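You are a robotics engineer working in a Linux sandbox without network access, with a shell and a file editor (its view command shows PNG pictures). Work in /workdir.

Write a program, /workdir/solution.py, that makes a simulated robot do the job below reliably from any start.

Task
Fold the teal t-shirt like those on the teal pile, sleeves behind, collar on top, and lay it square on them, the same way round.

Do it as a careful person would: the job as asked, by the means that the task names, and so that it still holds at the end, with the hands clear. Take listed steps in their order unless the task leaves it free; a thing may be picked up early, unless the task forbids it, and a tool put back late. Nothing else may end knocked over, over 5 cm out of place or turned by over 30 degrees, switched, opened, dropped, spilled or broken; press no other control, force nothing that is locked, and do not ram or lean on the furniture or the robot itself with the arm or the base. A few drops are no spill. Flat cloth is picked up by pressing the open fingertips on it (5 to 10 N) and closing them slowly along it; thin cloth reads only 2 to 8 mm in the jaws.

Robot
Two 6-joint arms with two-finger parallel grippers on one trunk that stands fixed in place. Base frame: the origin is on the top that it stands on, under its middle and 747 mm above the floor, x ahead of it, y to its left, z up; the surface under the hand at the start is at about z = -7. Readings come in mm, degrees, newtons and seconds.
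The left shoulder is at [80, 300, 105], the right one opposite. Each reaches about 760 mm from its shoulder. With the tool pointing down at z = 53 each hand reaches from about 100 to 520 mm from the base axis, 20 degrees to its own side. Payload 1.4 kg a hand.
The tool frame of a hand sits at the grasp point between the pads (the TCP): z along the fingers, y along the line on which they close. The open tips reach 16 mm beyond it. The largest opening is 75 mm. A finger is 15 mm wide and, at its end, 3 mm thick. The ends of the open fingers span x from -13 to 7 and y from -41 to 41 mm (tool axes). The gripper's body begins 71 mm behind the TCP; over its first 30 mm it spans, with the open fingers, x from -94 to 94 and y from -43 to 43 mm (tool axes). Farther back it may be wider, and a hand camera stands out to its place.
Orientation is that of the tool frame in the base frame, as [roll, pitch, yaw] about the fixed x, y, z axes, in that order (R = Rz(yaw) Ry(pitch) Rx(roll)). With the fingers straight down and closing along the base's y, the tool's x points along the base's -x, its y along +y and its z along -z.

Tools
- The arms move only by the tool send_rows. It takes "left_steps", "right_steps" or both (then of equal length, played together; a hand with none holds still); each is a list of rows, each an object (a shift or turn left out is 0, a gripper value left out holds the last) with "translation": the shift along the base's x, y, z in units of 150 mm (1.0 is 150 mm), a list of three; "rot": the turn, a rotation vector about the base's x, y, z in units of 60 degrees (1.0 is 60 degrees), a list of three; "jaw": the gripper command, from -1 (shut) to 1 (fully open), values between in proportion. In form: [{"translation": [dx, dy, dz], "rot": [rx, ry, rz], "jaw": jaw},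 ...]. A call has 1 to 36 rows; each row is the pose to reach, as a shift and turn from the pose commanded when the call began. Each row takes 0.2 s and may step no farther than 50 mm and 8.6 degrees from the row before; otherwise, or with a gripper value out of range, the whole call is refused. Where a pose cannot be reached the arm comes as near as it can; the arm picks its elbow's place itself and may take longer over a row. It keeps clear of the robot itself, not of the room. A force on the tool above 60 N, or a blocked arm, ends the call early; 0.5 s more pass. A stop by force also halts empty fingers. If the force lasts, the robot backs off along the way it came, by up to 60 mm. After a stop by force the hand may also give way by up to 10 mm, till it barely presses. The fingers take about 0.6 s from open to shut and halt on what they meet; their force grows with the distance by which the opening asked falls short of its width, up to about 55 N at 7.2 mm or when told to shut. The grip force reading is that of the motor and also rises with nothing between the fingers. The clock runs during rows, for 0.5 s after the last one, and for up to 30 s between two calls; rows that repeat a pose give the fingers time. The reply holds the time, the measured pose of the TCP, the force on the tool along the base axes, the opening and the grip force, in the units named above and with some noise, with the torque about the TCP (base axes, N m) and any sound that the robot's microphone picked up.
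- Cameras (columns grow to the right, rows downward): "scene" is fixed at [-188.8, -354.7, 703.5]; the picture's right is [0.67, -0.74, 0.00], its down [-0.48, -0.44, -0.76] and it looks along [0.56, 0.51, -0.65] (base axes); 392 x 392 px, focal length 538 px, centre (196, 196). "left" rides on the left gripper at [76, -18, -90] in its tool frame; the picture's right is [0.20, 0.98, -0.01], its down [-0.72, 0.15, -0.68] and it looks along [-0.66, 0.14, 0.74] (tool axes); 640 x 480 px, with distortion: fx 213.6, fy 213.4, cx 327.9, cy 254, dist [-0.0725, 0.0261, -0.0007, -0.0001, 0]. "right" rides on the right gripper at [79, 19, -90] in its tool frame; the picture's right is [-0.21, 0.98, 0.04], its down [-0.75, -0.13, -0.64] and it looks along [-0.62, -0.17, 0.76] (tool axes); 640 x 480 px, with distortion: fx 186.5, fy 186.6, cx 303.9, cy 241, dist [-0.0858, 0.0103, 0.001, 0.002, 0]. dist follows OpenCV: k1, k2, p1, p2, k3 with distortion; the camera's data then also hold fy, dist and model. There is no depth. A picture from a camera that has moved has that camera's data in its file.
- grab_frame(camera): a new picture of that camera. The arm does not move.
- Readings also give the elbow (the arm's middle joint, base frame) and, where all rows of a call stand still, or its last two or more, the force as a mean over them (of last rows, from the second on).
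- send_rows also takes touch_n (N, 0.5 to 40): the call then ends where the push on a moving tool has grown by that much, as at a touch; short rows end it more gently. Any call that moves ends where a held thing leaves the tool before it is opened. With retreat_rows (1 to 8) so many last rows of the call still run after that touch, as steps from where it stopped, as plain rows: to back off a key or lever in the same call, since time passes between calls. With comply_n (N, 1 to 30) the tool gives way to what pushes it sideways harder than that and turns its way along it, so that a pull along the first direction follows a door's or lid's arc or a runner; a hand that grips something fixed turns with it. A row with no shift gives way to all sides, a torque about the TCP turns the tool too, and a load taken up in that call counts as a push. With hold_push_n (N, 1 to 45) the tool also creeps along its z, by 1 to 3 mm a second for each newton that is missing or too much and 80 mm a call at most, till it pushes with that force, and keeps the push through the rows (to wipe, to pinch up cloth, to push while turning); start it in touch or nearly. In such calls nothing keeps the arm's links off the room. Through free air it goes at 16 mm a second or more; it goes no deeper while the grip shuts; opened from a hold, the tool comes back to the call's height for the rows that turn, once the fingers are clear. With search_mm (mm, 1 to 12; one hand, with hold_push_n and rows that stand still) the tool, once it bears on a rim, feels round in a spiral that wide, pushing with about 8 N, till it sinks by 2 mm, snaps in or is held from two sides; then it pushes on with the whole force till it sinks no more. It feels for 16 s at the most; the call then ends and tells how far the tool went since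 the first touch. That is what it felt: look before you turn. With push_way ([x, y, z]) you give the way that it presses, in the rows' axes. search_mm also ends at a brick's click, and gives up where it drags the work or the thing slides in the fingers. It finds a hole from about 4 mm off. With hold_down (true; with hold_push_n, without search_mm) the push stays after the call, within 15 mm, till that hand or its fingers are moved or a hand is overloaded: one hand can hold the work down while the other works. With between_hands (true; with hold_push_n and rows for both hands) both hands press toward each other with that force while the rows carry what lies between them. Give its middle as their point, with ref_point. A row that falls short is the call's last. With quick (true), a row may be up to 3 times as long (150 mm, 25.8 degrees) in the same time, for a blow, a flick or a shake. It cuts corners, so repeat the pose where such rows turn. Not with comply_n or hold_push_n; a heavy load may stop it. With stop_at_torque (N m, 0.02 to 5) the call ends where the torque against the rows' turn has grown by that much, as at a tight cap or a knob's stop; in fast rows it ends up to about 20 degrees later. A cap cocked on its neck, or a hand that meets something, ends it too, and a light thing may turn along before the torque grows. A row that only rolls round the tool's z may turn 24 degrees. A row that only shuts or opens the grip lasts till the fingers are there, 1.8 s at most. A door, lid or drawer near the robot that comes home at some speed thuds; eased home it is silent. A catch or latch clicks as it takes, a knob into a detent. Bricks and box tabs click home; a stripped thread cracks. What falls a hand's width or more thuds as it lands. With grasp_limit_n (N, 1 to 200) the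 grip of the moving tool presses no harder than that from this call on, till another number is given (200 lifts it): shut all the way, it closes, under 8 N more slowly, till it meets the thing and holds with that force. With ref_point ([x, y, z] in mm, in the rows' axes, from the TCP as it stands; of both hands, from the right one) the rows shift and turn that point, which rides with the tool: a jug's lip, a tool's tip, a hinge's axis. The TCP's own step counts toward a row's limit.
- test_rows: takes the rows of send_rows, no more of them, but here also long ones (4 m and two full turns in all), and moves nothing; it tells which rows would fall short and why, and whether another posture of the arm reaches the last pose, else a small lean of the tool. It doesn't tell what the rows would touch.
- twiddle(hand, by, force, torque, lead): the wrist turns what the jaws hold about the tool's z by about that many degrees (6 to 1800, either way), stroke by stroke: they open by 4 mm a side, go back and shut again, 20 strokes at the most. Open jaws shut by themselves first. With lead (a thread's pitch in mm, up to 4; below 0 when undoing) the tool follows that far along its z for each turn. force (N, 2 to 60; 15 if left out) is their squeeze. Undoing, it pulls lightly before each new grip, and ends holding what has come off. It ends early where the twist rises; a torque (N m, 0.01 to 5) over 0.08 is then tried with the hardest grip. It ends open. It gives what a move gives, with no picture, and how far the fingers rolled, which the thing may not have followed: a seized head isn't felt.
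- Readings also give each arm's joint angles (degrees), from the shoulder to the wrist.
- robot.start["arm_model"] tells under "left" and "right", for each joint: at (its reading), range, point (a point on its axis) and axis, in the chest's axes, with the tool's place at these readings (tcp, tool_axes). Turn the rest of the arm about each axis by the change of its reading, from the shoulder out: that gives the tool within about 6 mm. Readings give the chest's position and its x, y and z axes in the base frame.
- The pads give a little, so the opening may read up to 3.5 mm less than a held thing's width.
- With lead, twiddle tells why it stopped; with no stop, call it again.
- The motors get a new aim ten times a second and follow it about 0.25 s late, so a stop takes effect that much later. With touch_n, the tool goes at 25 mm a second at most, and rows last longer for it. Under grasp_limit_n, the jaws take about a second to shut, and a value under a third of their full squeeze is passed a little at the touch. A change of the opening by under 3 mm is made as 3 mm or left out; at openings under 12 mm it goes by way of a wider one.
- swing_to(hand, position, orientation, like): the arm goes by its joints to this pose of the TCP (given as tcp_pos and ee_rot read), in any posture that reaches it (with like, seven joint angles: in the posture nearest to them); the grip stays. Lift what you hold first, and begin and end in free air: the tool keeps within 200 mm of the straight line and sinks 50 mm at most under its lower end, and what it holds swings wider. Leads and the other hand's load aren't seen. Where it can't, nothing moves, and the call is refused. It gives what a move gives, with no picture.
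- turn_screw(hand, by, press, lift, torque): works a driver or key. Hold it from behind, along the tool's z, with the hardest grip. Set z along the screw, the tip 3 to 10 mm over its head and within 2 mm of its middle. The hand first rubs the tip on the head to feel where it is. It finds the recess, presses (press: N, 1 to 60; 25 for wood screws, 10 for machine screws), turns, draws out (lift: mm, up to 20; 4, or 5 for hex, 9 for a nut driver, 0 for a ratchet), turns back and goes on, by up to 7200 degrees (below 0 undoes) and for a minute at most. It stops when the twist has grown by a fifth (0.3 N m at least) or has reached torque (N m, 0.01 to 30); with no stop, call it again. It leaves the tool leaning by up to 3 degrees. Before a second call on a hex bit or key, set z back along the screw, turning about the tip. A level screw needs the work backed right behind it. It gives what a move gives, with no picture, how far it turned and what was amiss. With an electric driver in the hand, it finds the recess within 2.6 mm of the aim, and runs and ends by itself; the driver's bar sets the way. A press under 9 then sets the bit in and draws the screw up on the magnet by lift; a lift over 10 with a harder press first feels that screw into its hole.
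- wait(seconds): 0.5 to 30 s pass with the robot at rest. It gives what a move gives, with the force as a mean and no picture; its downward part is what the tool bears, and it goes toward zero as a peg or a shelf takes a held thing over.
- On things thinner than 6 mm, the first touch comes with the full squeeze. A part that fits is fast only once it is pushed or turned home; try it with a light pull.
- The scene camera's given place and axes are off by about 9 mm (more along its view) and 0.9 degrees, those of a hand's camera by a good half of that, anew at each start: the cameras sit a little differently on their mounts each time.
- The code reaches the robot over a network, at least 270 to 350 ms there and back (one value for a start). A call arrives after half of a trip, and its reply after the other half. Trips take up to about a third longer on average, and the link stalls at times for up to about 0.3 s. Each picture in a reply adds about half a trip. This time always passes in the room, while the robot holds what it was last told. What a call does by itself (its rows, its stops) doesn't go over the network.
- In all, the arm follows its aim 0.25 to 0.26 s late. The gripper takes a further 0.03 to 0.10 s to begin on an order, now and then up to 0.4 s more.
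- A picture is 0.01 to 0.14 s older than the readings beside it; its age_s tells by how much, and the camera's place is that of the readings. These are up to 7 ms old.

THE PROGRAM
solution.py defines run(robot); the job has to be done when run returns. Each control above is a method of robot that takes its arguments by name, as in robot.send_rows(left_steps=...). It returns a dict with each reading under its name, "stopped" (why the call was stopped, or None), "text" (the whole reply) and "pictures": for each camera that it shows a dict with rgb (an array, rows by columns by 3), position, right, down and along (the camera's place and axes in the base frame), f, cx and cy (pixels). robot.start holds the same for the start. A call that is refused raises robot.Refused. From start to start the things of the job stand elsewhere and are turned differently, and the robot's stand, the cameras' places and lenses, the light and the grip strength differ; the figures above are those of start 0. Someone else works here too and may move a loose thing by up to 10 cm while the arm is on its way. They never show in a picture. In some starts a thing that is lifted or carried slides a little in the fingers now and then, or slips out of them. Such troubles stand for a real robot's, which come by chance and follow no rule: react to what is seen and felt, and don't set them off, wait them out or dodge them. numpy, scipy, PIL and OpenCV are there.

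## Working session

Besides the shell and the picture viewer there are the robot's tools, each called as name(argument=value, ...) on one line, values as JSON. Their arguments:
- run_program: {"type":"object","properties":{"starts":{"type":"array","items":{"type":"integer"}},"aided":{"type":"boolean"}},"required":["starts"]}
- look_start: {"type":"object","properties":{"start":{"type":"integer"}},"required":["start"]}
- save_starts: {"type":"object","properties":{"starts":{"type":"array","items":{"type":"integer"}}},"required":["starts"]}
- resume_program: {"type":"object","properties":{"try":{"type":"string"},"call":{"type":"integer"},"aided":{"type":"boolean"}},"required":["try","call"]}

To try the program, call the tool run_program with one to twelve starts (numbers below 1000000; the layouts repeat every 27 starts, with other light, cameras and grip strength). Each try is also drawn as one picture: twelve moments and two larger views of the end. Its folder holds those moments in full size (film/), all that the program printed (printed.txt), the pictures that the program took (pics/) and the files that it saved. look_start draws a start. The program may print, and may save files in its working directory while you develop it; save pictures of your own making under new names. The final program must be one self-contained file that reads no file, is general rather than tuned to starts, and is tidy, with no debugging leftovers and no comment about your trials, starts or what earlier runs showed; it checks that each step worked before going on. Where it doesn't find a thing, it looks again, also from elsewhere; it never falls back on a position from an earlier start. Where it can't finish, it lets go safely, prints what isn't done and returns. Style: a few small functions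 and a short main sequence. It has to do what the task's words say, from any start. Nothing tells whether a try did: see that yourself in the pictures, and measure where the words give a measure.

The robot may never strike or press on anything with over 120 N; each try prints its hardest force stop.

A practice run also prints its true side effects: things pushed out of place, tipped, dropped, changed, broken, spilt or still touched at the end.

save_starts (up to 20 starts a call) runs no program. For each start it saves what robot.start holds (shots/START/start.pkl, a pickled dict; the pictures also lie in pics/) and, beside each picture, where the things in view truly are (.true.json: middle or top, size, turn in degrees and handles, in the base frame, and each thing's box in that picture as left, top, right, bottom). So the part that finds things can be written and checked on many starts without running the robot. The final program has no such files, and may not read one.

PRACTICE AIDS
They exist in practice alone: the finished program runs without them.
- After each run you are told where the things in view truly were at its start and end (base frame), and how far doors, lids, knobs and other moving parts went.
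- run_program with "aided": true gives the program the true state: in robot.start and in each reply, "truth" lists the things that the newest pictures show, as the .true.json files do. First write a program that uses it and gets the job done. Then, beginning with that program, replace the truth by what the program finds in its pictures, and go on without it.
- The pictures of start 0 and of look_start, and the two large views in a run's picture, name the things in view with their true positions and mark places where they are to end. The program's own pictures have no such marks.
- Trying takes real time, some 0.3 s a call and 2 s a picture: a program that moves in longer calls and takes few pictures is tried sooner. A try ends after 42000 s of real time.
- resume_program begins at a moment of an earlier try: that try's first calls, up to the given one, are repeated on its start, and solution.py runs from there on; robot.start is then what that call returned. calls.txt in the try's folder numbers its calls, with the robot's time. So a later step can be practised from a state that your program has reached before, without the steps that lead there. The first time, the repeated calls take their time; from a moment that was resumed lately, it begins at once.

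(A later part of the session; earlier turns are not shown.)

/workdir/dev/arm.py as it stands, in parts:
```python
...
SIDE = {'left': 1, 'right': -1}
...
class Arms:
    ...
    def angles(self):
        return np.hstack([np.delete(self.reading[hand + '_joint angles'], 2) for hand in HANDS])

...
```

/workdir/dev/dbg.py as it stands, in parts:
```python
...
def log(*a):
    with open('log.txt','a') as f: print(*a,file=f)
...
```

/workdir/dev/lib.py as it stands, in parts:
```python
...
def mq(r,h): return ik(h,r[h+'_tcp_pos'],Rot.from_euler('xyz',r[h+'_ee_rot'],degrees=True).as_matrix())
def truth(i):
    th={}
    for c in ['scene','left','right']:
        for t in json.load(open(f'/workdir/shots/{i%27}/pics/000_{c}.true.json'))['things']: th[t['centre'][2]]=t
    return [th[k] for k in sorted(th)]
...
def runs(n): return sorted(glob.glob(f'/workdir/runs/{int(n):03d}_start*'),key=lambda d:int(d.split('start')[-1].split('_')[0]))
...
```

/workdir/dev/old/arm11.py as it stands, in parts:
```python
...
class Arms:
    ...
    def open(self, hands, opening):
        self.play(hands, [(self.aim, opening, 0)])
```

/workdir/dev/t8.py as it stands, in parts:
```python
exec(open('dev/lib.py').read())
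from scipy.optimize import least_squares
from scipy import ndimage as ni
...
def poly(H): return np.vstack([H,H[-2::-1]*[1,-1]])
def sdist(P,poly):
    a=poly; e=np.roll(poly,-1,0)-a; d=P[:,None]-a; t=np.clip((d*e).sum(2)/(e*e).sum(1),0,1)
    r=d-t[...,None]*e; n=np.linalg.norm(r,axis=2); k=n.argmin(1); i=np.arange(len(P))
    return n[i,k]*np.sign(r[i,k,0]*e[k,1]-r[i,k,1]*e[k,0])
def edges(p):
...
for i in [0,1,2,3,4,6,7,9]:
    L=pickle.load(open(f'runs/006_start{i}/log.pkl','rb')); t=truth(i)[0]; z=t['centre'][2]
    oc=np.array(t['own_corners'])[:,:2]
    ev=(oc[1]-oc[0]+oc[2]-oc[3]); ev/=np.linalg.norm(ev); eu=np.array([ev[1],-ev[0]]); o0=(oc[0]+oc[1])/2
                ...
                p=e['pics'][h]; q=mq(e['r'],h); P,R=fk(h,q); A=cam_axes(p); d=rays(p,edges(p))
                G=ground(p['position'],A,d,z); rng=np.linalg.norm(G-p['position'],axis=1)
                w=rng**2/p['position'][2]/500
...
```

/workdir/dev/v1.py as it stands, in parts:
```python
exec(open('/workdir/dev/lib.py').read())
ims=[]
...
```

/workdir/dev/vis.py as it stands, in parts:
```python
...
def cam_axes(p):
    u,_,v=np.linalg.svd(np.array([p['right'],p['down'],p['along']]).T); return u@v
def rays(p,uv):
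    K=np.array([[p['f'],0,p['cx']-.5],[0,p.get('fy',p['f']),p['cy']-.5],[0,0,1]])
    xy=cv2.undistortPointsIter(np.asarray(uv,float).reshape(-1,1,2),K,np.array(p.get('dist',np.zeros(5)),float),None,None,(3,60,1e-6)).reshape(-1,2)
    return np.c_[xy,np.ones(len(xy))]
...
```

run_program(starts=[0,1,2,4,7,8,10,11,15,17,12,25], aided=true)

```text
start 0: the program ran to its end; ended at 159 s after 108 calls; force stops 0; side effects: none; picture: runs/017_start0/film.png
truly, at the start (base frame, mm): teal t-shirt middle [320.0, -64.0, -5.0], its own corners (two of the hem, then the upper outer ends) [[555.0, -226.0, -6.0], [548.0, 107.0, -5.0], [201.0, 186.0, -5.0], [210.0, -318.0, -5.0]], the middle of its top edge [117.0, -68.0, -6.0], 100% lying open; folded teal t-shirt middle [379.0, 332.0, 22.0]; folded teal t-shirt middle [385.0, 326.0, 2.0]
truly, at the end (base frame, mm): teal t-shirt middle [320.0, -64.0, -5.0], its own corners (two of the hem, then the upper outer ends) [[555.0, -226.0, -6.0], [548.0, 107.0, -5.0], [201.0, 186.0, -5.0], [210.0, -318.0, -5.0]], the middle of its top edge [117.0, -68.0, -6.0], 100% lying open; folded teal t-shirt middle [376.0, 337.0, 22.0]; folded teal t-shirt middle [384.0, 327.0, 2.0]

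start 1: the program ran to its end; ended at 150 s after 107 calls; force stops 0; side effects: none; picture: runs/017_start1/film.png
truly, at the start (base frame, mm): teal t-shirt middle [304.0, -23.0, 1.0], its own corners (two of the hem, then the upper outer ends) [[544.0, -177.0, 1.0], [527.0, 156.0, 1.0], [177.0, 223.0, 1.0], [203.0, -280.0, 1.0]], the middle of its top edge [102.0, -33.0, 1.0], 100% lying open; folded teal t-shirt middle [391.0, 409.0, 29.0]; folded teal t-shirt middle [396.0, 403.0, 9.0]
truly, at the end (base frame, mm): teal t-shirt middle [304.0, -23.0, 1.0], its own corners (two of the hem, then the upper outer ends) [[544.0, -177.0, 1.0], [527.0, 156.0, 1.0], [177.0, 223.0, 1.0], [203.0, -280.0, 1.0]], the middle of its top edge [102.0, -33.0, 1.0], 100% lying open

start 2: the program ran to its end; ended at 157 s after 107 calls; force stops 0; side effects: none; picture: runs/017_start2/film.png
truly, at the start (base frame, mm): teal t-shirt middle [339.0, -9.0, -6.0], its own corners (two of the hem, then the upper outer ends) [[562.0, -186.0, -6.0], [579.0, 146.0, -6.0], [237.0, 249.0, -5.0], [212.0, -255.0, -5.0]], the middle of its top edge [137.0, 1.0, -6.0], 100% lying open; folded teal t-shirt middle [423.0, 336.0, 22.0]; folded teal t-shirt middle [429.0, 329.0, 2.0]
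truly, at the end (base frame, mm): teal t-shirt middle [339.0, -9.0, -6.0], its own corners (two of the hem, then the upper outer ends) [[562.0, -186.0, -6.0], [579.0, 146.0, -6.0], [237.0, 249.0, -5.0], [212.0, -255.0, -5.0]], the middle of its top edge [137.0, 1.0, -6.0], 100% lying open; folded teal t-shirt middle [428.0, 332.0, 2.0]; folded teal t-shirt middle [415.0, 346.0, 21.0]

start 4: the program ran to its end; ended at 153 s after 108 calls; force stops 0; side effects: none; picture: runs/017_start4/film.png
truly, at the start (base frame, mm): teal t-shirt middle [314.0, -7.0, -2.0], its own corners (two of the hem, then the upper outer ends) [[561.0, -150.0, -3.0], [528.0, 181.0, -2.0], [176.0, 232.0, -2.0], [225.0, -270.0, -2.0]], the middle of its top edge [112.0, -27.0, -3.0], 100% lying open; folded teal t-shirt middle [319.0, 423.0, 25.0]; folded teal t-shirt middle [325.0, 417.0, 5.0]
truly, at the end (base frame, mm): teal t-shirt middle [314.0, -7.0, -2.0], its own corners (two of the hem, then the upper outer ends) [[561.0, -150.0, -3.0], [528.0, 181.0, -2.0], [176.0, 232.0, -2.0], [225.0, -270.0, -2.0]], the middle of its top edge [112.0, -27.0, -3.0], 100% lying open

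start 7: the program ran to its end; ended at 156 s after 107 calls; force stops 0; side effects: none; picture: runs/017_start7/film.png
truly, at the start (base frame, mm): teal t-shirt middle [301.0, -50.0, 2.0], its own corners (two of the hem, then the upper outer ends) [[524.0, -228.0, 1.0], [541.0, 105.0, 2.0], [199.0, 208.0, 2.0], [174.0, -296.0, 2.0]], the middle of its top edge [99.0, -39.0, 1.0], 100% lying open; folded teal t-shirt middle [398.0, 363.0, 29.0]; folded teal t-shirt middle [405.0, 359.0, 9.0]
truly, at the end (base frame, mm): teal t-shirt middle [301.0, -50.0, 2.0], its own corners (two of the hem, then the upper outer ends) [[524.0, -228.0, 1.0], [541.0, 105.0, 2.0], [199.0, 208.0, 2.0], [174.0, -296.0, 2.0]], the middle of its top edge [99.0, -39.0, 1.0], 100% lying open; folded teal t-shirt middle [395.0, 373.0, 29.0]; folded teal t-shirt middle [403.0, 366.0, 9.0]

start 8: the program ran to its end; ended at 151 s after 108 calls; force stops 0; side effects: none; picture: runs/017_start8/film.png
truly, at the start (base frame, mm): teal t-shirt middle [317.0, 21.0, -4.0], its own corners (two of the hem, then the upper outer ends) [[573.0, -106.0, -5.0], [518.0, 223.0, -4.0], [163.0, 251.0, -3.0], [245.0, -247.0, -3.0]], the middle of its top edge [117.0, -12.0, -5.0], 100% lying open; folded teal t-shirt middle [429.0, 405.0, 24.0]; folded teal t-shirt middle [435.0, 399.0, 4.0]
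truly, at the end (base frame, mm): teal t-shirt middle [317.0, 21.0, -4.0], its own corners (two of the hem, then the upper outer ends) [[573.0, -106.0, -5.0], [518.0, 223.0, -4.0], [163.0, 251.0, -3.0], [245.0, -247.0, -3.0]], the middle of its top edge [117.0, -12.0, -5.0], 100% lying open

start 10: the program ran to its end; ended at 156 s after 108 calls; force stops 0; side effects: none; picture: runs/017_start10/film.png
truly, at the start (base frame, mm): teal t-shirt middle [323.0, -27.0, -1.0], its own corners (two of the hem, then the upper outer ends) [[576.0, -159.0, -1.0], [529.0, 171.0, -1.0], [174.0, 207.0, 0.0], [247.0, -292.0, -1.0]], the middle of its top edge [123.0, -56.0, -1.0], 100% lying open; folded teal t-shirt middle [394.0, 439.0, 27.0]; folded teal t-shirt middle [398.0, 432.0, 7.0]
truly, at the end (base frame, mm): teal t-shirt middle [323.0, -27.0, -1.0], its own corners (two of the hem, then the upper outer ends) [[576.0, -159.0, -1.0], [529.0, 171.0, -1.0], [174.0, 207.0, 0.0], [247.0, -292.0, -1.0]], the middle of its top edge [123.0, -56.0, -1.0], 100% lying open

start 11: the program ran to its end; ended at 157 s after 108 calls; force stops 0; side effects: none; picture: runs/017_start11/film.png
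truly, at the start (base frame, mm): teal t-shirt middle [323.0, -125.0, 1.0], its own corners (two of the hem, then the upper outer ends) [[561.0, -282.0, 0.0], [548.0, 51.0, 1.0], [200.0, 123.0, 1.0], [218.0, -381.0, 1.0]], the middle of its top edge [121.0, -132.0, 0.0], 100% lying open; folded teal t-shirt middle [418.0, 244.0, 28.0]; folded teal t-shirt middle [425.0, 239.0, 8.0]
truly, at the end (base frame, mm): teal t-shirt middle [323.0, -125.0, 1.0], its own corners (two of the hem, then the upper outer ends) [[561.0, -282.0, 0.0], [548.0, 51.0, 1.0], [200.0, 123.0, 1.0], [218.0, -381.0, 1.0]], the middle of its top edge [121.0, -132.0, 0.0], 100% lying open; folded teal t-shirt middle [417.0, 247.0, 28.0]; folded teal t-shirt middle [424.0, 241.0, 8.0]

start 15: the program ran to its end; ended at 162 s after 107 calls; force stops 0; side effects: none; picture: runs/017_start15/film.png
truly, at the start (base frame, mm): teal t-shirt middle [299.0, -16.0, -5.0], its own corners (two of the hem, then the upper outer ends) [[546.0, -158.0, -5.0], [512.0, 173.0, -5.0], [159.0, 223.0, -4.0], [211.0, -279.0, -4.0]], the middle of its top edge [97.0, -37.0, -5.0], 100% lying open; folded teal t-shirt middle [392.0, 394.0, 23.0]; folded teal t-shirt middle [400.0, 391.0, 3.0]
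truly, at the end (base frame, mm): teal t-shirt middle [299.0, -16.0, -5.0], its own corners (two of the hem, then the upper outer ends) [[546.0, -158.0, -5.0], [512.0, 173.0, -5.0], [159.0, 223.0, -4.0], [211.0, -279.0, -4.0]], the middle of its top edge [97.0, -37.0, -5.0], 100% lying open

start 17: the program ran to its end; ended at 154 s after 107 calls; force stops 0; side effects: none; picture: runs/017_start17/film.png
truly, at the start (base frame, mm): teal t-shirt middle [301.0, -37.0, 0.0], its own corners (two of the hem, then the upper outer ends) [[526.0, -213.0, -1.0], [540.0, 120.0, 0.0], [197.0, 219.0, 0.0], [177.0, -285.0, 0.0]], the middle of its top edge [99.0, -29.0, -1.0], 100% lying open; folded teal t-shirt middle [463.0, 273.0, 27.0]; folded teal t-shirt middle [469.0, 267.0, 7.0]
truly, at the end (base frame, mm): teal t-shirt middle [301.0, -37.0, 0.0], its own corners (two of the hem, then the upper outer ends) [[526.0, -213.0, -1.0], [540.0, 120.0, 0.0], [197.0, 219.0, 0.0], [177.0, -285.0, 0.0]], the middle of its top edge [99.0, -29.0, -1.0], 100% lying open; folded teal t-shirt middle [463.0, 273.0, 27.0]; folded teal t-shirt middle [469.0, 267.0, 7.0]

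start 12: the program ran to its end; ended at 151 s after 107 calls; force stops 0; side effects: none; picture: runs/017_start12/film.png
truly, at the start (base frame, mm): teal t-shirt middle [345.0, -71.0, -2.0], its own corners (two of the hem, then the upper outer ends) [[583.0, -222.0, -4.0], [567.0, 111.0, -3.0], [193.0, 133.0, -4.0], [239.0, -321.0, -3.0]], the middle of its top edge [149.0, -70.0, -4.0], 99% lying open; folded teal t-shirt middle [397.0, 334.0, 25.0]; folded teal t-shirt middle [404.0, 330.0, 5.0]
truly, at the end (base frame, mm): teal t-shirt middle [345.0, -71.0, -2.0], its own corners (two of the hem, then the upper outer ends) [[583.0, -222.0, -4.0], [567.0, 111.0, -3.0], [193.0, 133.0, -4.0], [239.0, -321.0, -3.0]], the middle of its top edge [149.0, -70.0, -4.0], 99% lying open; folded teal t-shirt middle [394.0, 341.0, 24.0]; folded teal t-shirt middle [401.0, 336.0, 4.0]

start 25: the program ran to its end; ended at 151 s after 107 calls; force stops 0; side effects: none; picture: runs/017_start25/film.png
truly, at the start (base frame, mm): teal t-shirt middle [303.0, 36.0, -3.0], its own corners (two of the hem, then the upper outer ends) [[555.0, -98.0, -4.0], [453.0, 133.0, 5.0], [160.0, 274.0, -4.0], [222.0, -226.0, -4.0]], the middle of its top edge [103.0, 13.0, -4.0], 100% lying open; folded teal t-shirt middle [366.0, 373.0, 24.0]; folded teal t-shirt middle [374.0, 369.0, 4.0]
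truly, at the end (base frame, mm): teal t-shirt middle [303.0, 36.0, -3.0], its own corners (two of the hem, then the upper outer ends) [[555.0, -98.0, -4.0], [453.0, 133.0, 5.0], [160.0, 274.0, -4.0], [222.0, -226.0, -4.0]], the middle of its top edge [103.0, 13.0, -4.0], 100% lying open; folded teal t-shirt middle [372.0, 376.0, 4.0]; folded teal t-shirt middle [358.0, 388.0, 23.0]
```

```bash
cd /workdir/dev && cat > cal.py <<'E'
exec(open('/workdir/dev/lib.py').read())
s=open('/workdir/dev/t8.py').read(); exec(s[s.index('from scipy.opt'):s.index('data={}')])
LINKS = [(2, [20, 0, 105]), (1, [0, 0, 264]), (1, [-60, 0, 245]), (1, [0, 0, 73.9]), (0, [0, 0, 0]), (2, [44, 0, 166.3])]
def fkv(h,q):
    s=-SIDE[h]; A=(q-[0,0,0,0,90,0])*[s,1,1,1,s,s]; p=np.array([60.,300*SIDE[h],0])+0*q[:,:3]; R=np.eye(3); J=[]
    for i,(ax,l) in enumerate(LINKS):
        R=R@Rot.from_rotvec(np.outer(A[:,i],np.eye(3)[ax]),degrees=True).as_matrix(); J.append((p,R[:,:,ax]*[s,1,1,1,s,s][i])); p=p+R@l
    return p,R,J
def grav(h,q):
    p,R,J=fkv(h,q)
    M=[(1,1.3,(J[1][0]+J[2][0])/2),(2,.9,(J[2][0]+J[3][0])/2),(3,.45,J[4][0]),(4,.4,J[5][0]),(5,.75,p-R[:,:,2]*100),(5,.08,p+R@[78,0,-90])]
    return np.stack([sum((np.cross(c-J[i][0],[0,0,-9.81*m])*J[i][1]).sum(1)/1000 for k,m,c in M if k>=i) for i in range(6)],1)
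def shirt_frame(i):
    t=truth(i)[0]; M=np.array([(0,-166.5),(0,166.5),(-346,252),(-346,-252),(-434.5,0)]); P=np.array(t['own_corners']+[t['neck']])[:,:2]; best=[]
    for drop in range(5):
        m,p=np.delete(M,drop,0),np.delete(P,drop,0); a,c=m-m.mean(0),p-p.mean(0); an=np.arctan2((a[:,0]*c[:,1]-a[:,1]*c[:,0]).sum(),(a*c).sum()); R=np.array([[np.cos(an),-np.sin(an)],[np.sin(an),np.cos(an)]])
        best.append((np.linalg.norm(a@R.T-c),drop,np.r_[p.mean(0)-R@m.mean(0),np.median(np.array(t['own_corners']+[t['neck']])[:,2]),np.degrees(an)]))
    return min(best)[2]
def loc(f,P):
    a=np.radians(f[3]); return (P[...,:2]-f[:2])@np.array([[np.cos(a),-np.sin(a)],[np.sin(a),np.cos(a)]])
E
cat > t19.py <<'E'
exec(open('cal.py').read())
D={}
for d in runs(17):
    i=int(d.split('start')[-1]); L=pickle.load(open(d+'/log.pkl','rb'))
    for h in SIDE:
        V=[]
        for e in L:
            p=e['pics'][h]; q=mq(e['r'],h); P,R=fk(h,q); A=cam_axes(p)
            V.append((q,R.T@(p['position']-P),R.T@A,rays(p,edges(p)) if len(edges(p)) else np.zeros((0,3)),np.delete(e['r'][h+'_joint angles'],2)))
        D[i,h]=V
        if i<2:
            print(i,h,'mount',np.mean([v[1] for v in V],0),np.std([v[1] for v in V],0),np.std([Rot.from_matrix(v[2]@V[0][2].T).as_rotvec(degrees=True) for v in V],0).round(2).tolist(),'q-read',np.std([v[0]-v[4] for v in V],0).round(2).tolist(),np.mean([v[0]-v[4] for v in V],0).round(2).tolist())
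print({k:(v if k not in('text',) else v) for k,v in e['r2'].items() if k!='truth'}); print({k:v for k,v in p.items() if k!='rgb'})
pickle.dump(D,open('/tmp/cal.pkl','wb'))
E
python3 t19.py
```

```text
0 left mount [ 76.4 -17.7 -90.2] [ 0.2  0.2  0.2] [0.07, 0.07, 0.08] q-read [0.05, 0.05, 0.07, 0.08, 0.05, 0.06] [-0.0, 0.02, -0.01, 0.01, -0.0, -0.02]
0 right mount [ 78.2  17.7 -89.9] [ 0.2  0.3  0.2] [0.09, 0.08, 0.09] q-read [0.05, 0.06, 0.06, 0.07, 0.05, 0.07] [-0.01, 0.01, 0.0, -0.02, -0.0, 0.01]
1 left mount [ 83.5 -15.0 -94.3] [ 0.2  0.3  0.2] [0.07, 0.06, 0.09] q-read [0.06, 0.05, 0.05, 0.06, 0.05, 0.07] [0.01, 0.02, 0.0, -0.01, 0.01, 0.01]
1 right mount [ 74.4   7.6 -88.7] [ 0.2  0.3  0.2] [0.1, 0.06, 0.09] q-read [0.04, 0.05, 0.07, 0.07, 0.04, 0.06] [0.0, 0.01, 0.0, -0.01, -0.01, -0.0]
{'stopped': None, 'text': 'taken', 'taken': ''}
{'position': array([ 496.9, -295.4,  152.9]), 'right': array([-1.0, -0.2, -0.0]), 'down': array([-0.1,  0.4,  0.9]), 'along': array([-0.1,  0.9, -0.5]), 'f': 236.3, 'cx': 318.5, 'cy': 242.5, 'fy': 237.3, 'dist': array([-0.2,  0.0,  0.0, -0.0,  0.0]), 'model': 'radial', 'age_s': 0.046}
```

```bash
cd /workdir/dev && cat > t20.py <<'E'
exec(open('cal.py').read())
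np.set_printoptions(precision=2)
D=pickle.load(open('/tmp/cal.pkl','rb')); PO=poly(HALF); out={}
rob=lambda r,s: s*np.sign(r)*np.sqrt(np.log1p((r/s)**2))
for (i,h),V in D.items():
    if h!=sys.argv[1]: continue
    f=shirt_frame(i); q=np.array([v[0] for v in V]); m=np.mean([v[1] for v in V],0); A=Rot.from_matrix([v[2] for v in V]).mean().as_matrix(); tau=grav(h,q)
    idx=np.concatenate([np.full(len(v[3][::3]),k) for k,v in enumerate(V)]); d=np.vstack([v[3][::3] for v in V])
    dirn=np.sign(np.diff(q,axis=0,prepend=q[:1]))
    def res(x,idx,d,ret=0):
        P,R,_=fkv(h,q+x[:6]+np.c_[0*q[:,0],tau[:,1:5]*x[12:16],0*q[:,0]]+np.c_[dirn[:,0],np.tanh(tau[:,1:]/[.3,.3,.1,.1,.02])]*x[16:22]+(q-q.mean(0))*x[22:28]/100)
        o=(P+R@(m+x[6:9]))[idx]; w=np.einsum('nij,nj->ni',(R@Rot.from_rotvec(x[9:12],degrees=True).as_matrix()@A)[idx],d)
        G=o+w*((f[2]-o[:,2])/np.minimum(w[:,2],-1e-3))[:,None]; s=((G-o)**2).sum(1)/o[:,2]/500; r=sdist(loc(f,G),PO)
        return (r,s) if ret else r/np.maximum(s,.6)
    r,s=res(np.zeros(28),idx,d,1); k=(abs(r)<45*s+10)&(s<2.5); idx,d=idx[k],d[k]
    x=np.zeros(28); pri=np.r_[[3]*6,[4]*3,[1]*3,.3,.3,1,1,[1]*6,[2]*6]; line=f'{i:2d}'
    for n in (12,16,22,28):
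        for s in (20,6,2) if n==12 else (2,):
            x[:n]=least_squares(lambda y:np.r_[rob(res(np.r_[y,x[n:]],idx,d),s)*.3,y/pri[:n]],x[:n],max_nfev=10,diff_step=None).x
        if n==12: k=abs(res(x,idx,d))<15; idx,d=idx[k],d[k]
        line+=f' {np.median(abs(res(x,idx,d))):.2f}'; out[i,h,n]=x.copy()
    print(line,'dq',x[:6].round(1),'m',x[6:9].round(0),x[9:12].round(1),'\n      sag',x[12:16],'lash',x[16:22],'scale',x[22:].round(1),flush=True)
pickle.dump(out,open(f'/tmp/fit_{sys.argv[1]}.pkl','wb'))
E
export OMP_NUM_THREADS=1 OPENBLAS_NUM_THREADS=1; time (python3 t20.py left > /tmp/a & python3 t20.py right > /tmp/b; wait); cat /tmp/a /tmp/b | sed 's/\([0-9]\.[0-9]\)0\b/\1/g' | tr -s ' '
```

```text
 0 2.27 2.05 1.67 1.47 dq [-0.6 0.2 -0.4 1.0 0.0 0.4] m [-5.0 1.0 4.0] [-0.4 0.2 -0.0] 
 sag [-0.05 0.06 0.06 -0.17] lash [-0.16 0.48 -0.04 0.24 0.34 -0.42] scale [-0.6 -0.8 -1.3 -1.1 0.0 -0.4]
 1 3.31 2.92 2.41 2.19 dq [-1.3 1.9 -2.0 3.3 0.1 1.3] m [-9.0 -1.0 16.0] [-0.4 -0.2 0.2] 
 sag [-0.17 0.12 -0.0 -0.64] lash [-0.22 0.48 -0.22 0.37 0.5 -0.73] scale [-1.3 -0.4 -1.9 -1.7 -0.9 -0.7]
 2 2.78 2.61 2.41 2.01 dq [-1.2 1.7 -2.2 3.0 -0.3 3.0] m [-3.0 -7.0 10.0] [-0.6 0.4 0.7] 
 sag [-0.15 0.15 -0.19 0.01] lash [-0.2 0.53 -0.24 0.29 0.24 -0.53] scale [-1.1 -0.8 -2.1 -2.4 -0.6 -0.6]
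 4 1.79 1.51 1.36 1.27 dq [-0.3 -1.6 1.5 -2.6 -1.6 1.6] m [-0.0 -4.0 -4.0] [-0.0 -0.2 0.3] 
 sag [ 0.07 0.04 0.25 0.7] lash [-0.13 0.46 0.17 0.16 0.04 -0.14] scale [ 0.2 -0.0 -0.4 0.7 0.4 -0.0]
 7 2.04 1.79 1.55 1.37 dq [-0.8 0.4 -0.7 1.0 -0.9 0.9] m [-2.0 4.0 9.0] [-0.2 0.4 -0.6] 
 sag [-0.07 0.1 0.06 -0.11] lash [-0.15 0.54 -0.08 0.22 0.35 -0.28] scale [-0.4 -0.2 -1.3 -1.0 -0.3 -0.2]
 8 1.96 1.84 1.74 1.44 dq [ 0.2 -0.4 0.8 -1.0 0.0 -2.7] m [-6.0 -2.0 1.0] [ 0.2 0.2 0.6] 
 sag [ 0.05 -0.03 0.05 -0.52] lash [-0.14 0.5 0.09 0.22 0.23 -0.73] scale [-1.0 -2.0 -1.3 -0.3 -0.5 -0.6]
10 1.69 1.45 1.19 1.13 dq [-0.1 -1.8 1.8 -2.4 -1.2 0.9] m [-9.0 3.0 1.0] [ 0.2 0.0 -0.3] 
 sag [ 0.12 -0.05 0.05 0.54] lash [-0.1 0.39 0.2 0.31 -0.02 -0.32] scale [-0.2 -1.1 -0.8 -0.1 -0.1 -0.2]
11 2.61 2.38 1.79 1.4 dq [ 0.8 1.7 -2.0 0.5 1.9 -4.9] m [ 2.0 -0.0 1.0] [-0.2 -0.2 0.6] 
 sag [-0.05 0.12 -0.37 -0.06] lash [-0.16 0.39 -0.22 0.25 0.16 0.05] scale [-1.2 -1.2 -1.2 -1.4 0.4 0.2]
12 2.97 2.7 2.61 2.41 dq [-0.9 0.1 -1.5 2.2 -1.4 -3.9] m [ 2.0 4.0 -6.0] [ 0.5 -0.1 -0.1] 
 sag [ 0.11 0.19 0.2 0.6] lash [-0.1 0.17 -0.16 0.18 0.34 -0.82] scale [-0.3 -0.9 0.8 0.7 0.2 -0.8]
15 1.94 1.83 1.59 1.46 dq [ 0.1 -0.2 0.1 -0.7 0.3 -2.8] m [ 1.0 -0.0 -1.0] [-0.5 -0.4 0.3] 
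 sag [ 0.15 -0.0 -0.08 -0.36] lash [-0.15 0.34 0.01 0.21 0.31 -0.37] scale [-0.8 -2.9 -0.9 -0.7 -0.1 -0.3]
17 2.85 2.57 2.24 1.88 dq [-1.6 1.6 -1.4 2.4 -0.9 1.0] m [-6.0 -2.0 8.0] [-0.1 -0.5 0.3] 
 sag [-0.24 0.17 -0.08 -0.43] lash [-0.15 0.56 -0.15 0.29 0.44 -0.81] scale [-0.9 0.7 -2.0 -1.8 -0.4 -0.8]
25 3.36 2.98 2.66 2.36 dq [-1.4 1.2 -1.3 2.4 -0.1 -2.1] m [ 1.0 -1.0 -4.0] [-0.4 0.1 0.4] 
 sag [-0.24 0.18 0.08 -0.67] lash [-0.17 0.66 -0.14 0.2 0.3 -0.08] scale [-1.4 -0.1 -2.3 -1.4 -1.1 -0.3]
 0 1.78 1.67 1.56 1.51 dq [ 1.4 -0.5 0.7 -1.9 1.6 -3.0] m [ 4.0 5.0 -7.0] [-0.7 0.5 -0.9] 
 sag [-0.05 0.02 -0.01 0.54] lash [-0.15 0.28 0.07 0.12 -0.03 0.12] scale [-0.3 1.6 -0.3 0.2 0.3 0.3]
 1 2.52 2.35 2.28 1.99 dq [ 1.5 -1.2 3.3 -5.3 -0.6 -4.5] m [-0.0 3.0 -1.0] [-0.4 0.4 -0.9] 
 sag [-0.01 -0.13 0.52 0.66] lash [-0.07 -0.8 0.37 0.1 0.21 0.2] scale [ 0.8 2.1 -0.3 1.1 0.3 0.1]
 2 1.66 1.41 1.41 1.36 dq [ 1.0 -0.8 0.9 -2.7 0.1 -2.1] m [ 1.0 1.0 -2.0] [-0.2 0.3 -0.4] 
 sag [ 0.01 0.09 0.2 0.65] lash [-0.11 -0.0 0.1 0.08 -0.01 -0.07] scale [ 0.2 1.3 -0.2 0.4 0.3 0.0]
 4 2.1 2.08 1.92 1.56 dq [ 0.4 0.1 0.1 -0.3 0.3 -2.9] m [-8.0 0.0 8.0] [ 0.1 0.3 -0.5] 
 sag [ 0.05 -0.02 -0.17 0.42] lash [-0.13 0.31 0.01 0.04 0.02 -0.19] scale [-1.3 -2.3 -1.4 -1.2 0.3 -0.1]
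 7 1.77 1.65 1.53 1.49 dq [-0.5 -0.6 0.8 -0.6 -0.8 1.8] m [ 0.0 2.0 1.0] [ 0.1 0.2 -0.1] 
 sag [ 0.07 0.01 0.43 0.57] lash [-0.04 0.17 0.09 -0.19 -0.02 0.05] scale [-0.6 -0.9 -0.4 0.3 0.7 0.2]
 8 2.05 2.01 1.79 1.62 dq [-1.1 1.8 -0.8 1.7 -1.0 1.7] m [ 4.0 4.0 -4.0] [ 0.3 -0.0 -0.2] 
 sag [-0.16 0.05 0.17 0.71] lash [-0.2 0.23 -0.09 -0.09 -0.12 -0.17] scale [-1.4 -0.1 -1.7 -1.3 0.4 -0.2]
10 1.78 1.54 1.45 1.38 dq [ 1.3 -0.8 1.6 -3.3 1.4 0.3] m [-0.0 -2.0 1.0] [-0.6 -0.0 0.4] 
 sag [-0.05 0.05 0.25 0.11] lash [-0.1 0.17 0.18 0.09 0.27 -0.1] scale [ 0.0 1.9 -0.3 0.7 0.5 0.1]
11 1.64 1.52 1.36 1.42 dq [-0.6 0.2 0.5 -1.3 -1.6 0.1] m [ 7.0 3.0 0.0] [-0.3 0.1 -0.2] 
 sag [-0.03 0.08 0.23 0.27] lash [-0.17 -0.13 0.06 0.11 0.21 -0.03] scale [-0.1 1.0 -0.1 0.5 0.5 0.1]
12 1.96 1.96 1.82 1.73 dq [-0.6 0.5 -0.0 -0.4 -2.1 2.3] m [-0.0 -0.0 -2.0] [ 0.2 -0.6 0.3] 
 sag [-0.05 0.05 -0.16 -0.2] lash [-0.17 -0.26 -0.0 0.21 0.4 0.16] scale [ 0.2 0.9 -0.4 -0.4 -0.0 0.4]
15 1.78 1.71 1.61 1.32 dq [ 0.0 0.7 -0.8 -0.3 0.7 1.2] m [-0.0 4.0 1.0] [ 0.2 -0.1 -0.5] 
 sag [-0.07 0.23 -0.25 0.46] lash [-0.13 0.17 -0.09 -0.0 -0.01 -0.19] scale [-1.2 -0.2 -1.1 -0.9 0.6 0.0]
17 2.06 1.69 1.66 1.56 dq [ 0.1 -1.4 1.9 -2.9 -1.5 1.0] m [-1.0 0.0 -4.0] [ 0.1 0.3 0.1] 
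 sag [-0.02 0.04 0.4 0.55] lash [-0.14 -0.1 0.21 0.06 0.14 -0.12] scale [ 1.2 2.6 0.1 0.9 0.1 -0.2]
25 2.42 2.31 1.96 1.55 dq [-0.8 1.8 -1.2 1.7 -0.3 0.8] m [ 4.0 5.0 1.0] [ 0.0 -0.1 -0.5] 
 sag [-0.12 0.06 0.04 0.43] lash [-0.24 0.17 -0.14 -0.01 -0.02 -0.12] scale [-1.7 -0.8 -1.7 -1.8 -0.1 0.1]
real	0m32.220s
user	0m54.500s
sys	0m8.358s
```

```bash
cd /workdir/dev && cat > t21.py <<'E'
exec(open('cal.py').read())
np.set_printoptions(precision=2)
D=pickle.load(open('/tmp/cal.pkl','rb')); PO=poly(HALF); out={}
rob=lambda r,s: s*np.sign(r)*np.sqrt(np.log1p((r/s)**2))
B=dict(dq=[3]*6,m=[8]*3,mr=[3]*3,br=[3]*3,bt=[8]*3,tilt=[1]*3,sag=[.3,.3,1,1],lash=[1]*6,sin=[2]*6,cos=[2]*6,lens=[2,3,3,2],e=[1],lag=[1]*6)
for (i,h),V in D.items():
    if h!=sys.argv[1] or i not in (0,1,2,4,7,17): continue
    f=shirt_frame(i); q=np.array([v[0] for v in V]); m=np.mean([v[1] for v in V],0); A=Rot.from_matrix([v[2] for v in V]).mean().as_matrix(); tau=grav(h,q)
    idx=np.concatenate([np.full(len(v[3][::3]),k) for k,v in enumerate(V)]); d=np.vstack([v[3][::3] for v in V])
    dirn=np.sign(np.diff(q,axis=0,prepend=q[:1])); qq=np.radians(q-q.mean(0))
    def un(y,names):
        X={k:np.zeros(len(v)) for k,v in B.items()}; X['view']=np.zeros(6*len(q)); j=0
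        for k in names: n=len(X[k]); X[k]=y[j:j+n]; j+=n
        return X
    def res(X,idx,d,ret=0):
        P,R,_=fkv(h,q+X['dq']+np.c_[0*q[:,0],tau[:,1:5]*X['sag'],0*q[:,0]]+np.c_[dirn[:,0],np.tanh(tau[:,1:]/[.3,.3,.1,.1,.02])]*X['lash']+np.sin(qq)*X['sin']+(np.cos(qq)-1)*X['cos']+dirn*X['lag'])
        T=Rot.from_rotvec(X['tilt'],degrees=True).as_matrix(); F=np.array([60,300*SIDE[h],0])
        R=T@Rot.from_rotvec(X['br'],degrees=True).as_matrix()@R; P=(P-F)@T.T+F+X['bt']
        L=X['lens']; d=np.c_[d[:,:2]*(1+L[0]/100+L[3]/100*(d[:,:2]**2).sum(1))[:,None]+L[1:3]/220,d[:,2]]
        o=(P+R@(m+X['m']))[idx]; w=np.einsum('nij,nj->ni',(R@Rot.from_rotvec(X['mr'],degrees=True).as_matrix()@A)[idx],d)
        G=o+w*((f[2]-o[:,2])/np.minimum(w[:,2],-1e-3))[:,None]; s=((G-o)**2).sum(1)/o[:,2]/500; r=sdist(loc(f,G),PO)
        return (r,s,loc(f,G)) if ret else r/np.maximum(s,.6)+X['e']
    r,s,_=res(un([],[]),idx,d,1); k=(abs(r)<45*s+10)&(s<2.5); idx,d=idx[k],d[k]; print(i,h)
    for n,names in enumerate(['dq','br bt','dq br bt','dq tilt bt','dq lens','dq lens lash sag','dq lens sin cos','dq lens lag','dq lens lash sag sin cos br bt tilt']):
        names=('m mr e '+names).split(); pri=np.hstack([B[k] for k in names]); y=0*pri
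        for s in (20,6,2) if n==0 else (6,2): y=least_squares(lambda y:np.r_[rob(res(un(y,names),idx,d),s)*.3,y/pri],y,max_nfev=10).x
        X=un(y,names)
        if n==0: k=abs(res(X,idx,d))<15; idx,d=idx[k],d[k]
        print(f'  {np.median(abs(res(X,idx,d))):.2f}',*names[3:],*([k+str(X[k].round(1).tolist()) for k in names] if n in(8,) else [X['lens'],X['e']] if n==4 else []),end=' |')
    print(); out[i]=(res(X,idx,d,1),d,idx)
pickle.dump(out,open(f'/tmp/res_{sys.argv[1]}.pkl','wb'))
E
export OMP_NUM_THREADS=1 OPENBLAS_NUM_THREADS=1; time (python3 t21.py left > /tmp/a & python3 t21.py right > /tmp/b; wait); cat /tmp/a /tmp/b | tr -d ',' | tr -s ' '
```

```text
0 left
 1.97 dq | 2.66 br bt | 1.45 dq br bt | 1.49 dq tilt bt | 1.85 dq lens [ 2.22 -0.10 -0.52 0.27] [-2.62] | 1.45 dq lens lash sag | 1.59 dq lens sin cos | 1.79 dq lens lag | 1.07 dq lens lash sag sin cos br bt tilt m[-3.4 0.1 1.1] mr[-0.3 0.2 -0.4] e[-2.3] dq[0.7 -0.2 0.6 1.0 0.2 0.4] lens[0.5 -0.3 0.4 -0.4] lash[-0.1 0.3 0.1 0.2 0.2 -0.1] sag[0.1 -0.0 0.2 -0.1] sin[-0.0 -0.2 -0.0 0.1 -0.3 -0.0] cos[0.0 0.8 -0.3 0.0 0.1 0.0] br[-0.1 0.3 0.1] bt[11.7 6.1 -1.4] tilt[-0.4 -0.6 -0.1] |
1 left
 3.10 dq | 5.16 br bt | 1.58 dq br bt | 1.61 dq tilt bt | 2.76 dq lens [ 1.53 -0.18 -2.03 1.68] [-3.22] | 2.13 dq lens lash sag | 2.28 dq lens sin cos | 2.78 dq lens lag | 1.09 dq lens lash sag sin cos br bt tilt m[-7.2 -2.1 7.9] mr[-0.1 -0.5 -0.5] e[-2.0] dq[0.2 -0.3 0.7 3.4 0.1 1.3] lens[0.3 0.1 -0.6 -0.5] lash[-0.2 0.4 0.1 0.3 0.1 -0.3] sag[0.1 -0.1 0.2 0.0] sin[-0.0 -0.5 -0.4 -0.2 -0.7 -0.2] cos[-0.1 0.6 -0.1 -0.2 0.3 -0.1] br[-0.1 0.2 -0.0] bt[18.1 2.2 -4.0] tilt[-0.3 -0.9 -0.0] |
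2 left
 2.68 dq | 4.23 br bt | 1.59 dq br bt | 1.62 dq tilt bt | 2.61 dq lens [ 1.42 -0.23 -0.44 0.83] [-2.44] | 2.12 dq lens lash sag | 2.21 dq lens sin cos | 2.45 dq lens lag | 1.15 dq lens lash sag sin cos br bt tilt m[-2.5 -8.3 4.5] mr[-0.3 0.3 -0.3] e[-1.6] dq[0.3 0.0 0.2 2.3 -0.3 2.8] lens[0.3 -0.1 -0.1 -0.3] lash[-0.2 0.4 0.0 0.3 0.1 -0.2] sag[-0.0 0.1 0.0 0.1] sin[-0.1 0.3 -0.3 -0.1 -0.5 -0.2] cos[-0.2 0.6 -0.3 -0.3 0.0 0.2] br[-0.1 0.1 0.2] bt[15.5 4.6 -2.2] tilt[-0.4 -0.6 -0.0] |
4 left
 1.77 dq | 2.85 br bt | 1.53 dq br bt | 1.57 dq tilt bt | 1.74 dq lens [ 0.56 0.18 1.78 -0.08] [-1.24] | 1.31 dq lens lash sag | 1.43 dq lens sin cos | 1.59 dq lens lag | 1.23 dq lens lash sag sin cos br bt tilt m[-0.3 -4.9 -2.8] mr[0.0 -0.2 0.1] e[-1.3] dq[0.1 -0.5 0.3 -1.5 -1.5 1.5] lens[-0.2 0.5 -0.2 -0.3] lash[-0.1 0.4 0.0 0.2 -0.0 -0.0] sag[0.1 -0.0 0.2 0.6] sin[-0.1 -0.1 -0.2 -0.2 -0.2 0.1] cos[-0.3 0.6 -0.2 0.6 0.1 0.1] br[-0.3 0.2 0.2] bt[-0.5 5.7 -1.7] tilt[-0.1 -0.5 -0.0] |
7 left
 1.91 dq | 2.82 br bt | 1.54 dq br bt | 1.60 dq tilt bt | 1.74 dq lens [ 1.18 0.13 -0.29 0.74] [-2.29] | 1.43 dq lens lash sag | 1.63 dq lens sin cos | 1.70 dq lens lag | 1.14 dq lens lash sag sin cos br bt tilt m[-1.3 2.3 6.5] mr[-0.0 0.3 -1.3] e[-2.2] dq[0.3 -0.2 -0.2 1.3 -0.9 0.5] lens[0.4 0.1 0.0 -0.4] lash[-0.2 0.4 -0.0 0.2 0.2 -0.1] sag[0.0 0.0 0.0 -0.3] sin[-0.1 -0.2 -0.3 -0.3 -0.4 0.0] cos[-0.4 0.4 -0.2 0.2 0.1 0.1] br[-0.1 0.3 0.2] bt[8.4 6.1 -3.2] tilt[-0.3 -0.4 -0.0] |
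17 left
 2.73 dq | 4.53 br bt | 1.49 dq br bt | 1.48 dq tilt bt | 2.57 dq lens [ 1.81 0.01 -1.66 0.96] [-2.67] | 1.96 dq lens lash sag | 2.14 dq lens sin cos | 2.50 dq lens lag | 1.09 dq lens lash sag sin cos br bt tilt m[-4.0 -2.5 2.6] mr[0.1 -0.6 -0.3] e[-2.2] dq[-0.2 -0.4 0.8 2.7 -0.9 1.1] lens[0.5 -0.5 0.3 -0.4] lash[-0.2 0.4 0.1 0.3 0.1 -0.3] sag[0.0 -0.0 -0.0 -0.2] sin[0.1 -0.1 -0.3 -0.5 -0.4 -0.2] cos[-0.3 0.0 -0.1 0.4 0.2 -0.1] br[-0.1 0.3 -0.1] bt[16.2 3.3 -3.3] tilt[-0.2 -0.7 0.0] |
0 right
 1.79 dq | 2.84 br bt | 1.35 dq br bt | 1.38 dq tilt bt | 1.71 dq lens [ 0.99 -1.78 -1.14 0.13] [-1.74] | 1.52 dq lens lash sag | 1.36 dq lens sin cos | 1.64 dq lens lag | 1.16 dq lens lash sag sin cos br bt tilt m[5.6 3.5 -7.0] mr[-0.5 0.4 -2.6] e[-1.1] dq[0.5 0.7 0.8 -1.5 1.7 -1.8] lens[0.1 -1.2 -0.5 -0.2] lash[-0.1 0.1 0.1 0.1 0.1 0.2] sag[-0.0 -0.1 0.1 0.5] sin[-0.1 0.1 -0.5 -0.6 0.1 0.3] cos[-0.2 0.4 0.2 1.0 -0.2 -0.0] br[0.0 -0.1 0.0] bt[-4.6 5.3 -1.3] tilt[0.3 -0.7 0.1] |
1 right
 2.53 dq | 4.79 br bt | 1.42 dq br bt | 1.43 dq tilt bt | 2.43 dq lens [-0.92 -0.05 -1.04 -1.24] [ 0.09] | 1.96 dq lens lash sag | 1.82 dq lens sin cos | 2.17 dq lens lag | 1.11 dq lens lash sag sin cos br bt tilt m[0.6 0.5 0.2] mr[-0.1 0.3 -3.1] e[-0.2] dq[-0.1 0.1 1.5 -4.3 -0.8 -3.0] lens[-0.1 -1.1 0.1 -0.5] lash[-0.1 -0.2 0.2 0.1 0.2 0.1] sag[0.0 -0.2 0.0 0.3] sin[-0.1 -0.1 -0.6 -0.5 0.1 0.3] cos[-0.1 -0.1 -0.6 1.0 -0.1 -0.1] br[-0.1 0.0 0.1] bt[-12.5 5.4 -1.8] tilt[-0.1 -0.5 -0.0] |
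2 right
 1.68 dq | 2.38 br bt | 1.32 dq br bt | 1.33 dq tilt bt | 1.67 dq lens [ 0.27 -1.00 0.18 -0.47] [-0.85] | 1.37 dq lens lash sag | 1.28 dq lens sin cos | 1.55 dq lens lag | 1.00 dq lens lash sag sin cos br bt tilt m[2.9 1.2 -0.9] mr[-0.0 -0.0 -1.3] e[-0.7] dq[0.4 0.9 0.5 -2.0 0.1 -1.1] lens[-0.3 -0.7 -0.5 -0.3] lash[-0.1 -0.1 0.1 0.1 0.1 -0.1] sag[0.0 -0.1 0.0 0.5] sin[-0.1 -0.3 -0.6 -0.7 -0.1 0.1] cos[-0.2 0.1 -0.3 0.9 -0.2 0.2] br[0.1 -0.1 -0.0] bt[-5.4 1.3 -3.2] tilt[0.4 -1.0 0.0] |
4 right
 1.91 dq | 2.01 br bt | 1.40 dq br bt | 1.42 dq tilt bt | 1.72 dq lens [ 1.90 -0.64 -0.45 1.20] [-3.45] | 1.57 dq lens lash sag | 1.55 dq lens sin cos | 1.62 dq lens lag | 1.19 dq lens lash sag sin cos br bt tilt m[-6.1 -1.4 3.9] mr[-0.1 0.4 -1.4] e[-0.9] dq[0.6 0.0 1.6 -0.3 0.5 -1.5] lens[-0.0 -0.3 -0.4 -0.4] lash[-0.1 0.0 0.2 0.1 0.2 -0.1] sag[0.1 -0.2 0.3 0.3] sin[-0.0 -0.7 -0.5 -0.3 -0.2 -0.1] cos[0.4 0.9 0.1 -0.2 -0.0 0.4] br[0.2 0.0 -0.0] bt[5.6 2.8 -3.7] tilt[0.4 -1.2 0.1] |
7 right
 1.72 dq | 2.19 br bt | 1.29 dq br bt | 1.26 dq tilt bt | 1.64 dq lens [ 1.66 0.11 -0.51 0.10] [-2.28] | 1.50 dq lens lash sag | 1.47 dq lens sin cos | 1.57 dq lens lag | 1.08 dq lens lash sag sin cos br bt tilt m[1.8 4.2 -2.0] mr[0.1 0.0 0.5] e[-0.8] dq[0.1 0.2 1.7 -0.1 -0.7 1.7] lens[0.2 -0.3 -0.8 -0.9] lash[-0.1 0.0 0.2 0.0 0.2 -0.2] sag[0.0 -0.2 0.3 0.1] sin[-0.1 -0.2 -0.5 -0.5 -0.1 -0.1] cos[0.2 0.1 -0.1 1.3 0.4 -0.0] br[0.2 0.0 0.0] bt[4.5 -2.4 -2.4] tilt[-0.2 -1.0 0.0] |
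17 right
 2.08 dq | 3.36 br bt | 1.23 dq br bt | 1.25 dq tilt bt | 1.92 dq lens [-0.68 -1.18 -0.43 -1.23] [-0.06] | 1.44 dq lens lash sag | 1.37 dq lens sin cos | 1.75 dq lens lag | 1.11 dq lens lash sag sin cos br bt tilt m[-1.4 2.0 -3.3] mr[0.2 -0.1 0.2] e[-0.8] dq[0.0 -0.5 1.1 -2.2 -1.4 0.8] lens[-0.1 -0.4 -1.3 -0.7] lash[-0.1 -0.1 0.1 0.0 0.0 -0.2] sag[0.0 -0.2 0.1 0.2] sin[-0.1 -0.3 -0.4 -0.5 -0.1 -0.0] cos[-0.0 0.1 -0.4 1.1 0.3 0.0] br[0.1 0.1 -0.1] bt[-6.4 -3.3 -1.9] tilt[-0.0 -0.2 0.0] |
real	1m16.773s
user	2m5.564s
sys	0m16.919s
```

```bash
cd /workdir/dev && python3 - <<'E'
exec(open('cal.py').read())
L=pickle.load(open('../runs/016_start4/log.pkl','rb'))
for e in L:
    if e['tag'] in('end2',):
        for t in e['truth']: print(t)
print([t for e in L if e['tag']=='half' for t in e['truth']][0])
# template residuals
P=[];R=[]
for h in SIDE:
    for i,((r,s,g),d,idx) in pickle.load(open(f'/tmp/res_{h}.pkl','rb')).items():
        k=s<.9; P.append(g[k])
P=np.vstack(P); P[:,1]=abs(P[:,1]); im=np.full((620,1040,3),255,np.uint8); px=lambda p:np.c_[(p[:,0]+480)*2,600-p[:,1]*2].round().astype(np.int32)
H=np.zeros(im.shape[:2]); q=px(P); k=(q[:,0]>=0)&(q[:,0]<1040)&(q[:,1]>=0)&(q[:,1]<620); np.add.at(H,(q[k,1],q[k,0]),1); im[:]=np.clip(255-H*90,0,255)[...,None]
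cv2.polylines(im,[px(HALF)],False,(0,0,255),1); cv2.imwrite('m.png',im)
E
```

```text
{'name': 'teal t-shirt', 'centre': [345.0, 302.0, 45.0], 'corners': [[238.0, 393.0, 43.0], [234.0, 203.0, 44.0], [435.0, 202.0, 51.0], [441.0, 395.0, 56.0]], 'top_z': 70.0, 'own_corners': [[254.0, 289.0, 31.0], [264.0, 325.0, 36.0], [329.0, 269.0, 31.0], [316.0, 354.0, 48.0]], 'lies_open': 0.29, 'neck': [225.0, 292.0, 37.0]}
{'name': 'folded teal t-shirt', 'centre': [327.0, 290.0, 23.0], 'corners': [[242.0, 384.0, 30.0], [234.0, 202.0, 29.0], [439.0, 219.0, 19.0], [444.0, 356.0, 25.0]], 'top_z': 36.0}
{'name': 'folded teal t-shirt', 'centre': [333.0, 286.0, 5.0], 'corners': [[253.0, 386.0, -4.0], [235.0, 203.0, 11.0], [442.0, 210.0, 9.0], [453.0, 349.0, 8.0]], 'top_z': 15.0}
{'name': 'teal t-shirt', 'centre': [295.0, 14.0, 3.0], 'corners': [[250.0, 221.0, 10.0], [203.0, -154.0, -3.0], [390.0, -151.0, 9.0], [362.0, 219.0, 7.0]], 'top_z': 25.0, 'own_corners': [[203.0, -154.0, -3.0], [227.0, 154.0, -3.0], [293.0, 236.0, -3.0], [277.0, -218.0, -3.0]], 'lies_open': 0.56, 'neck': [178.0, 19.0, -2.0]}
```

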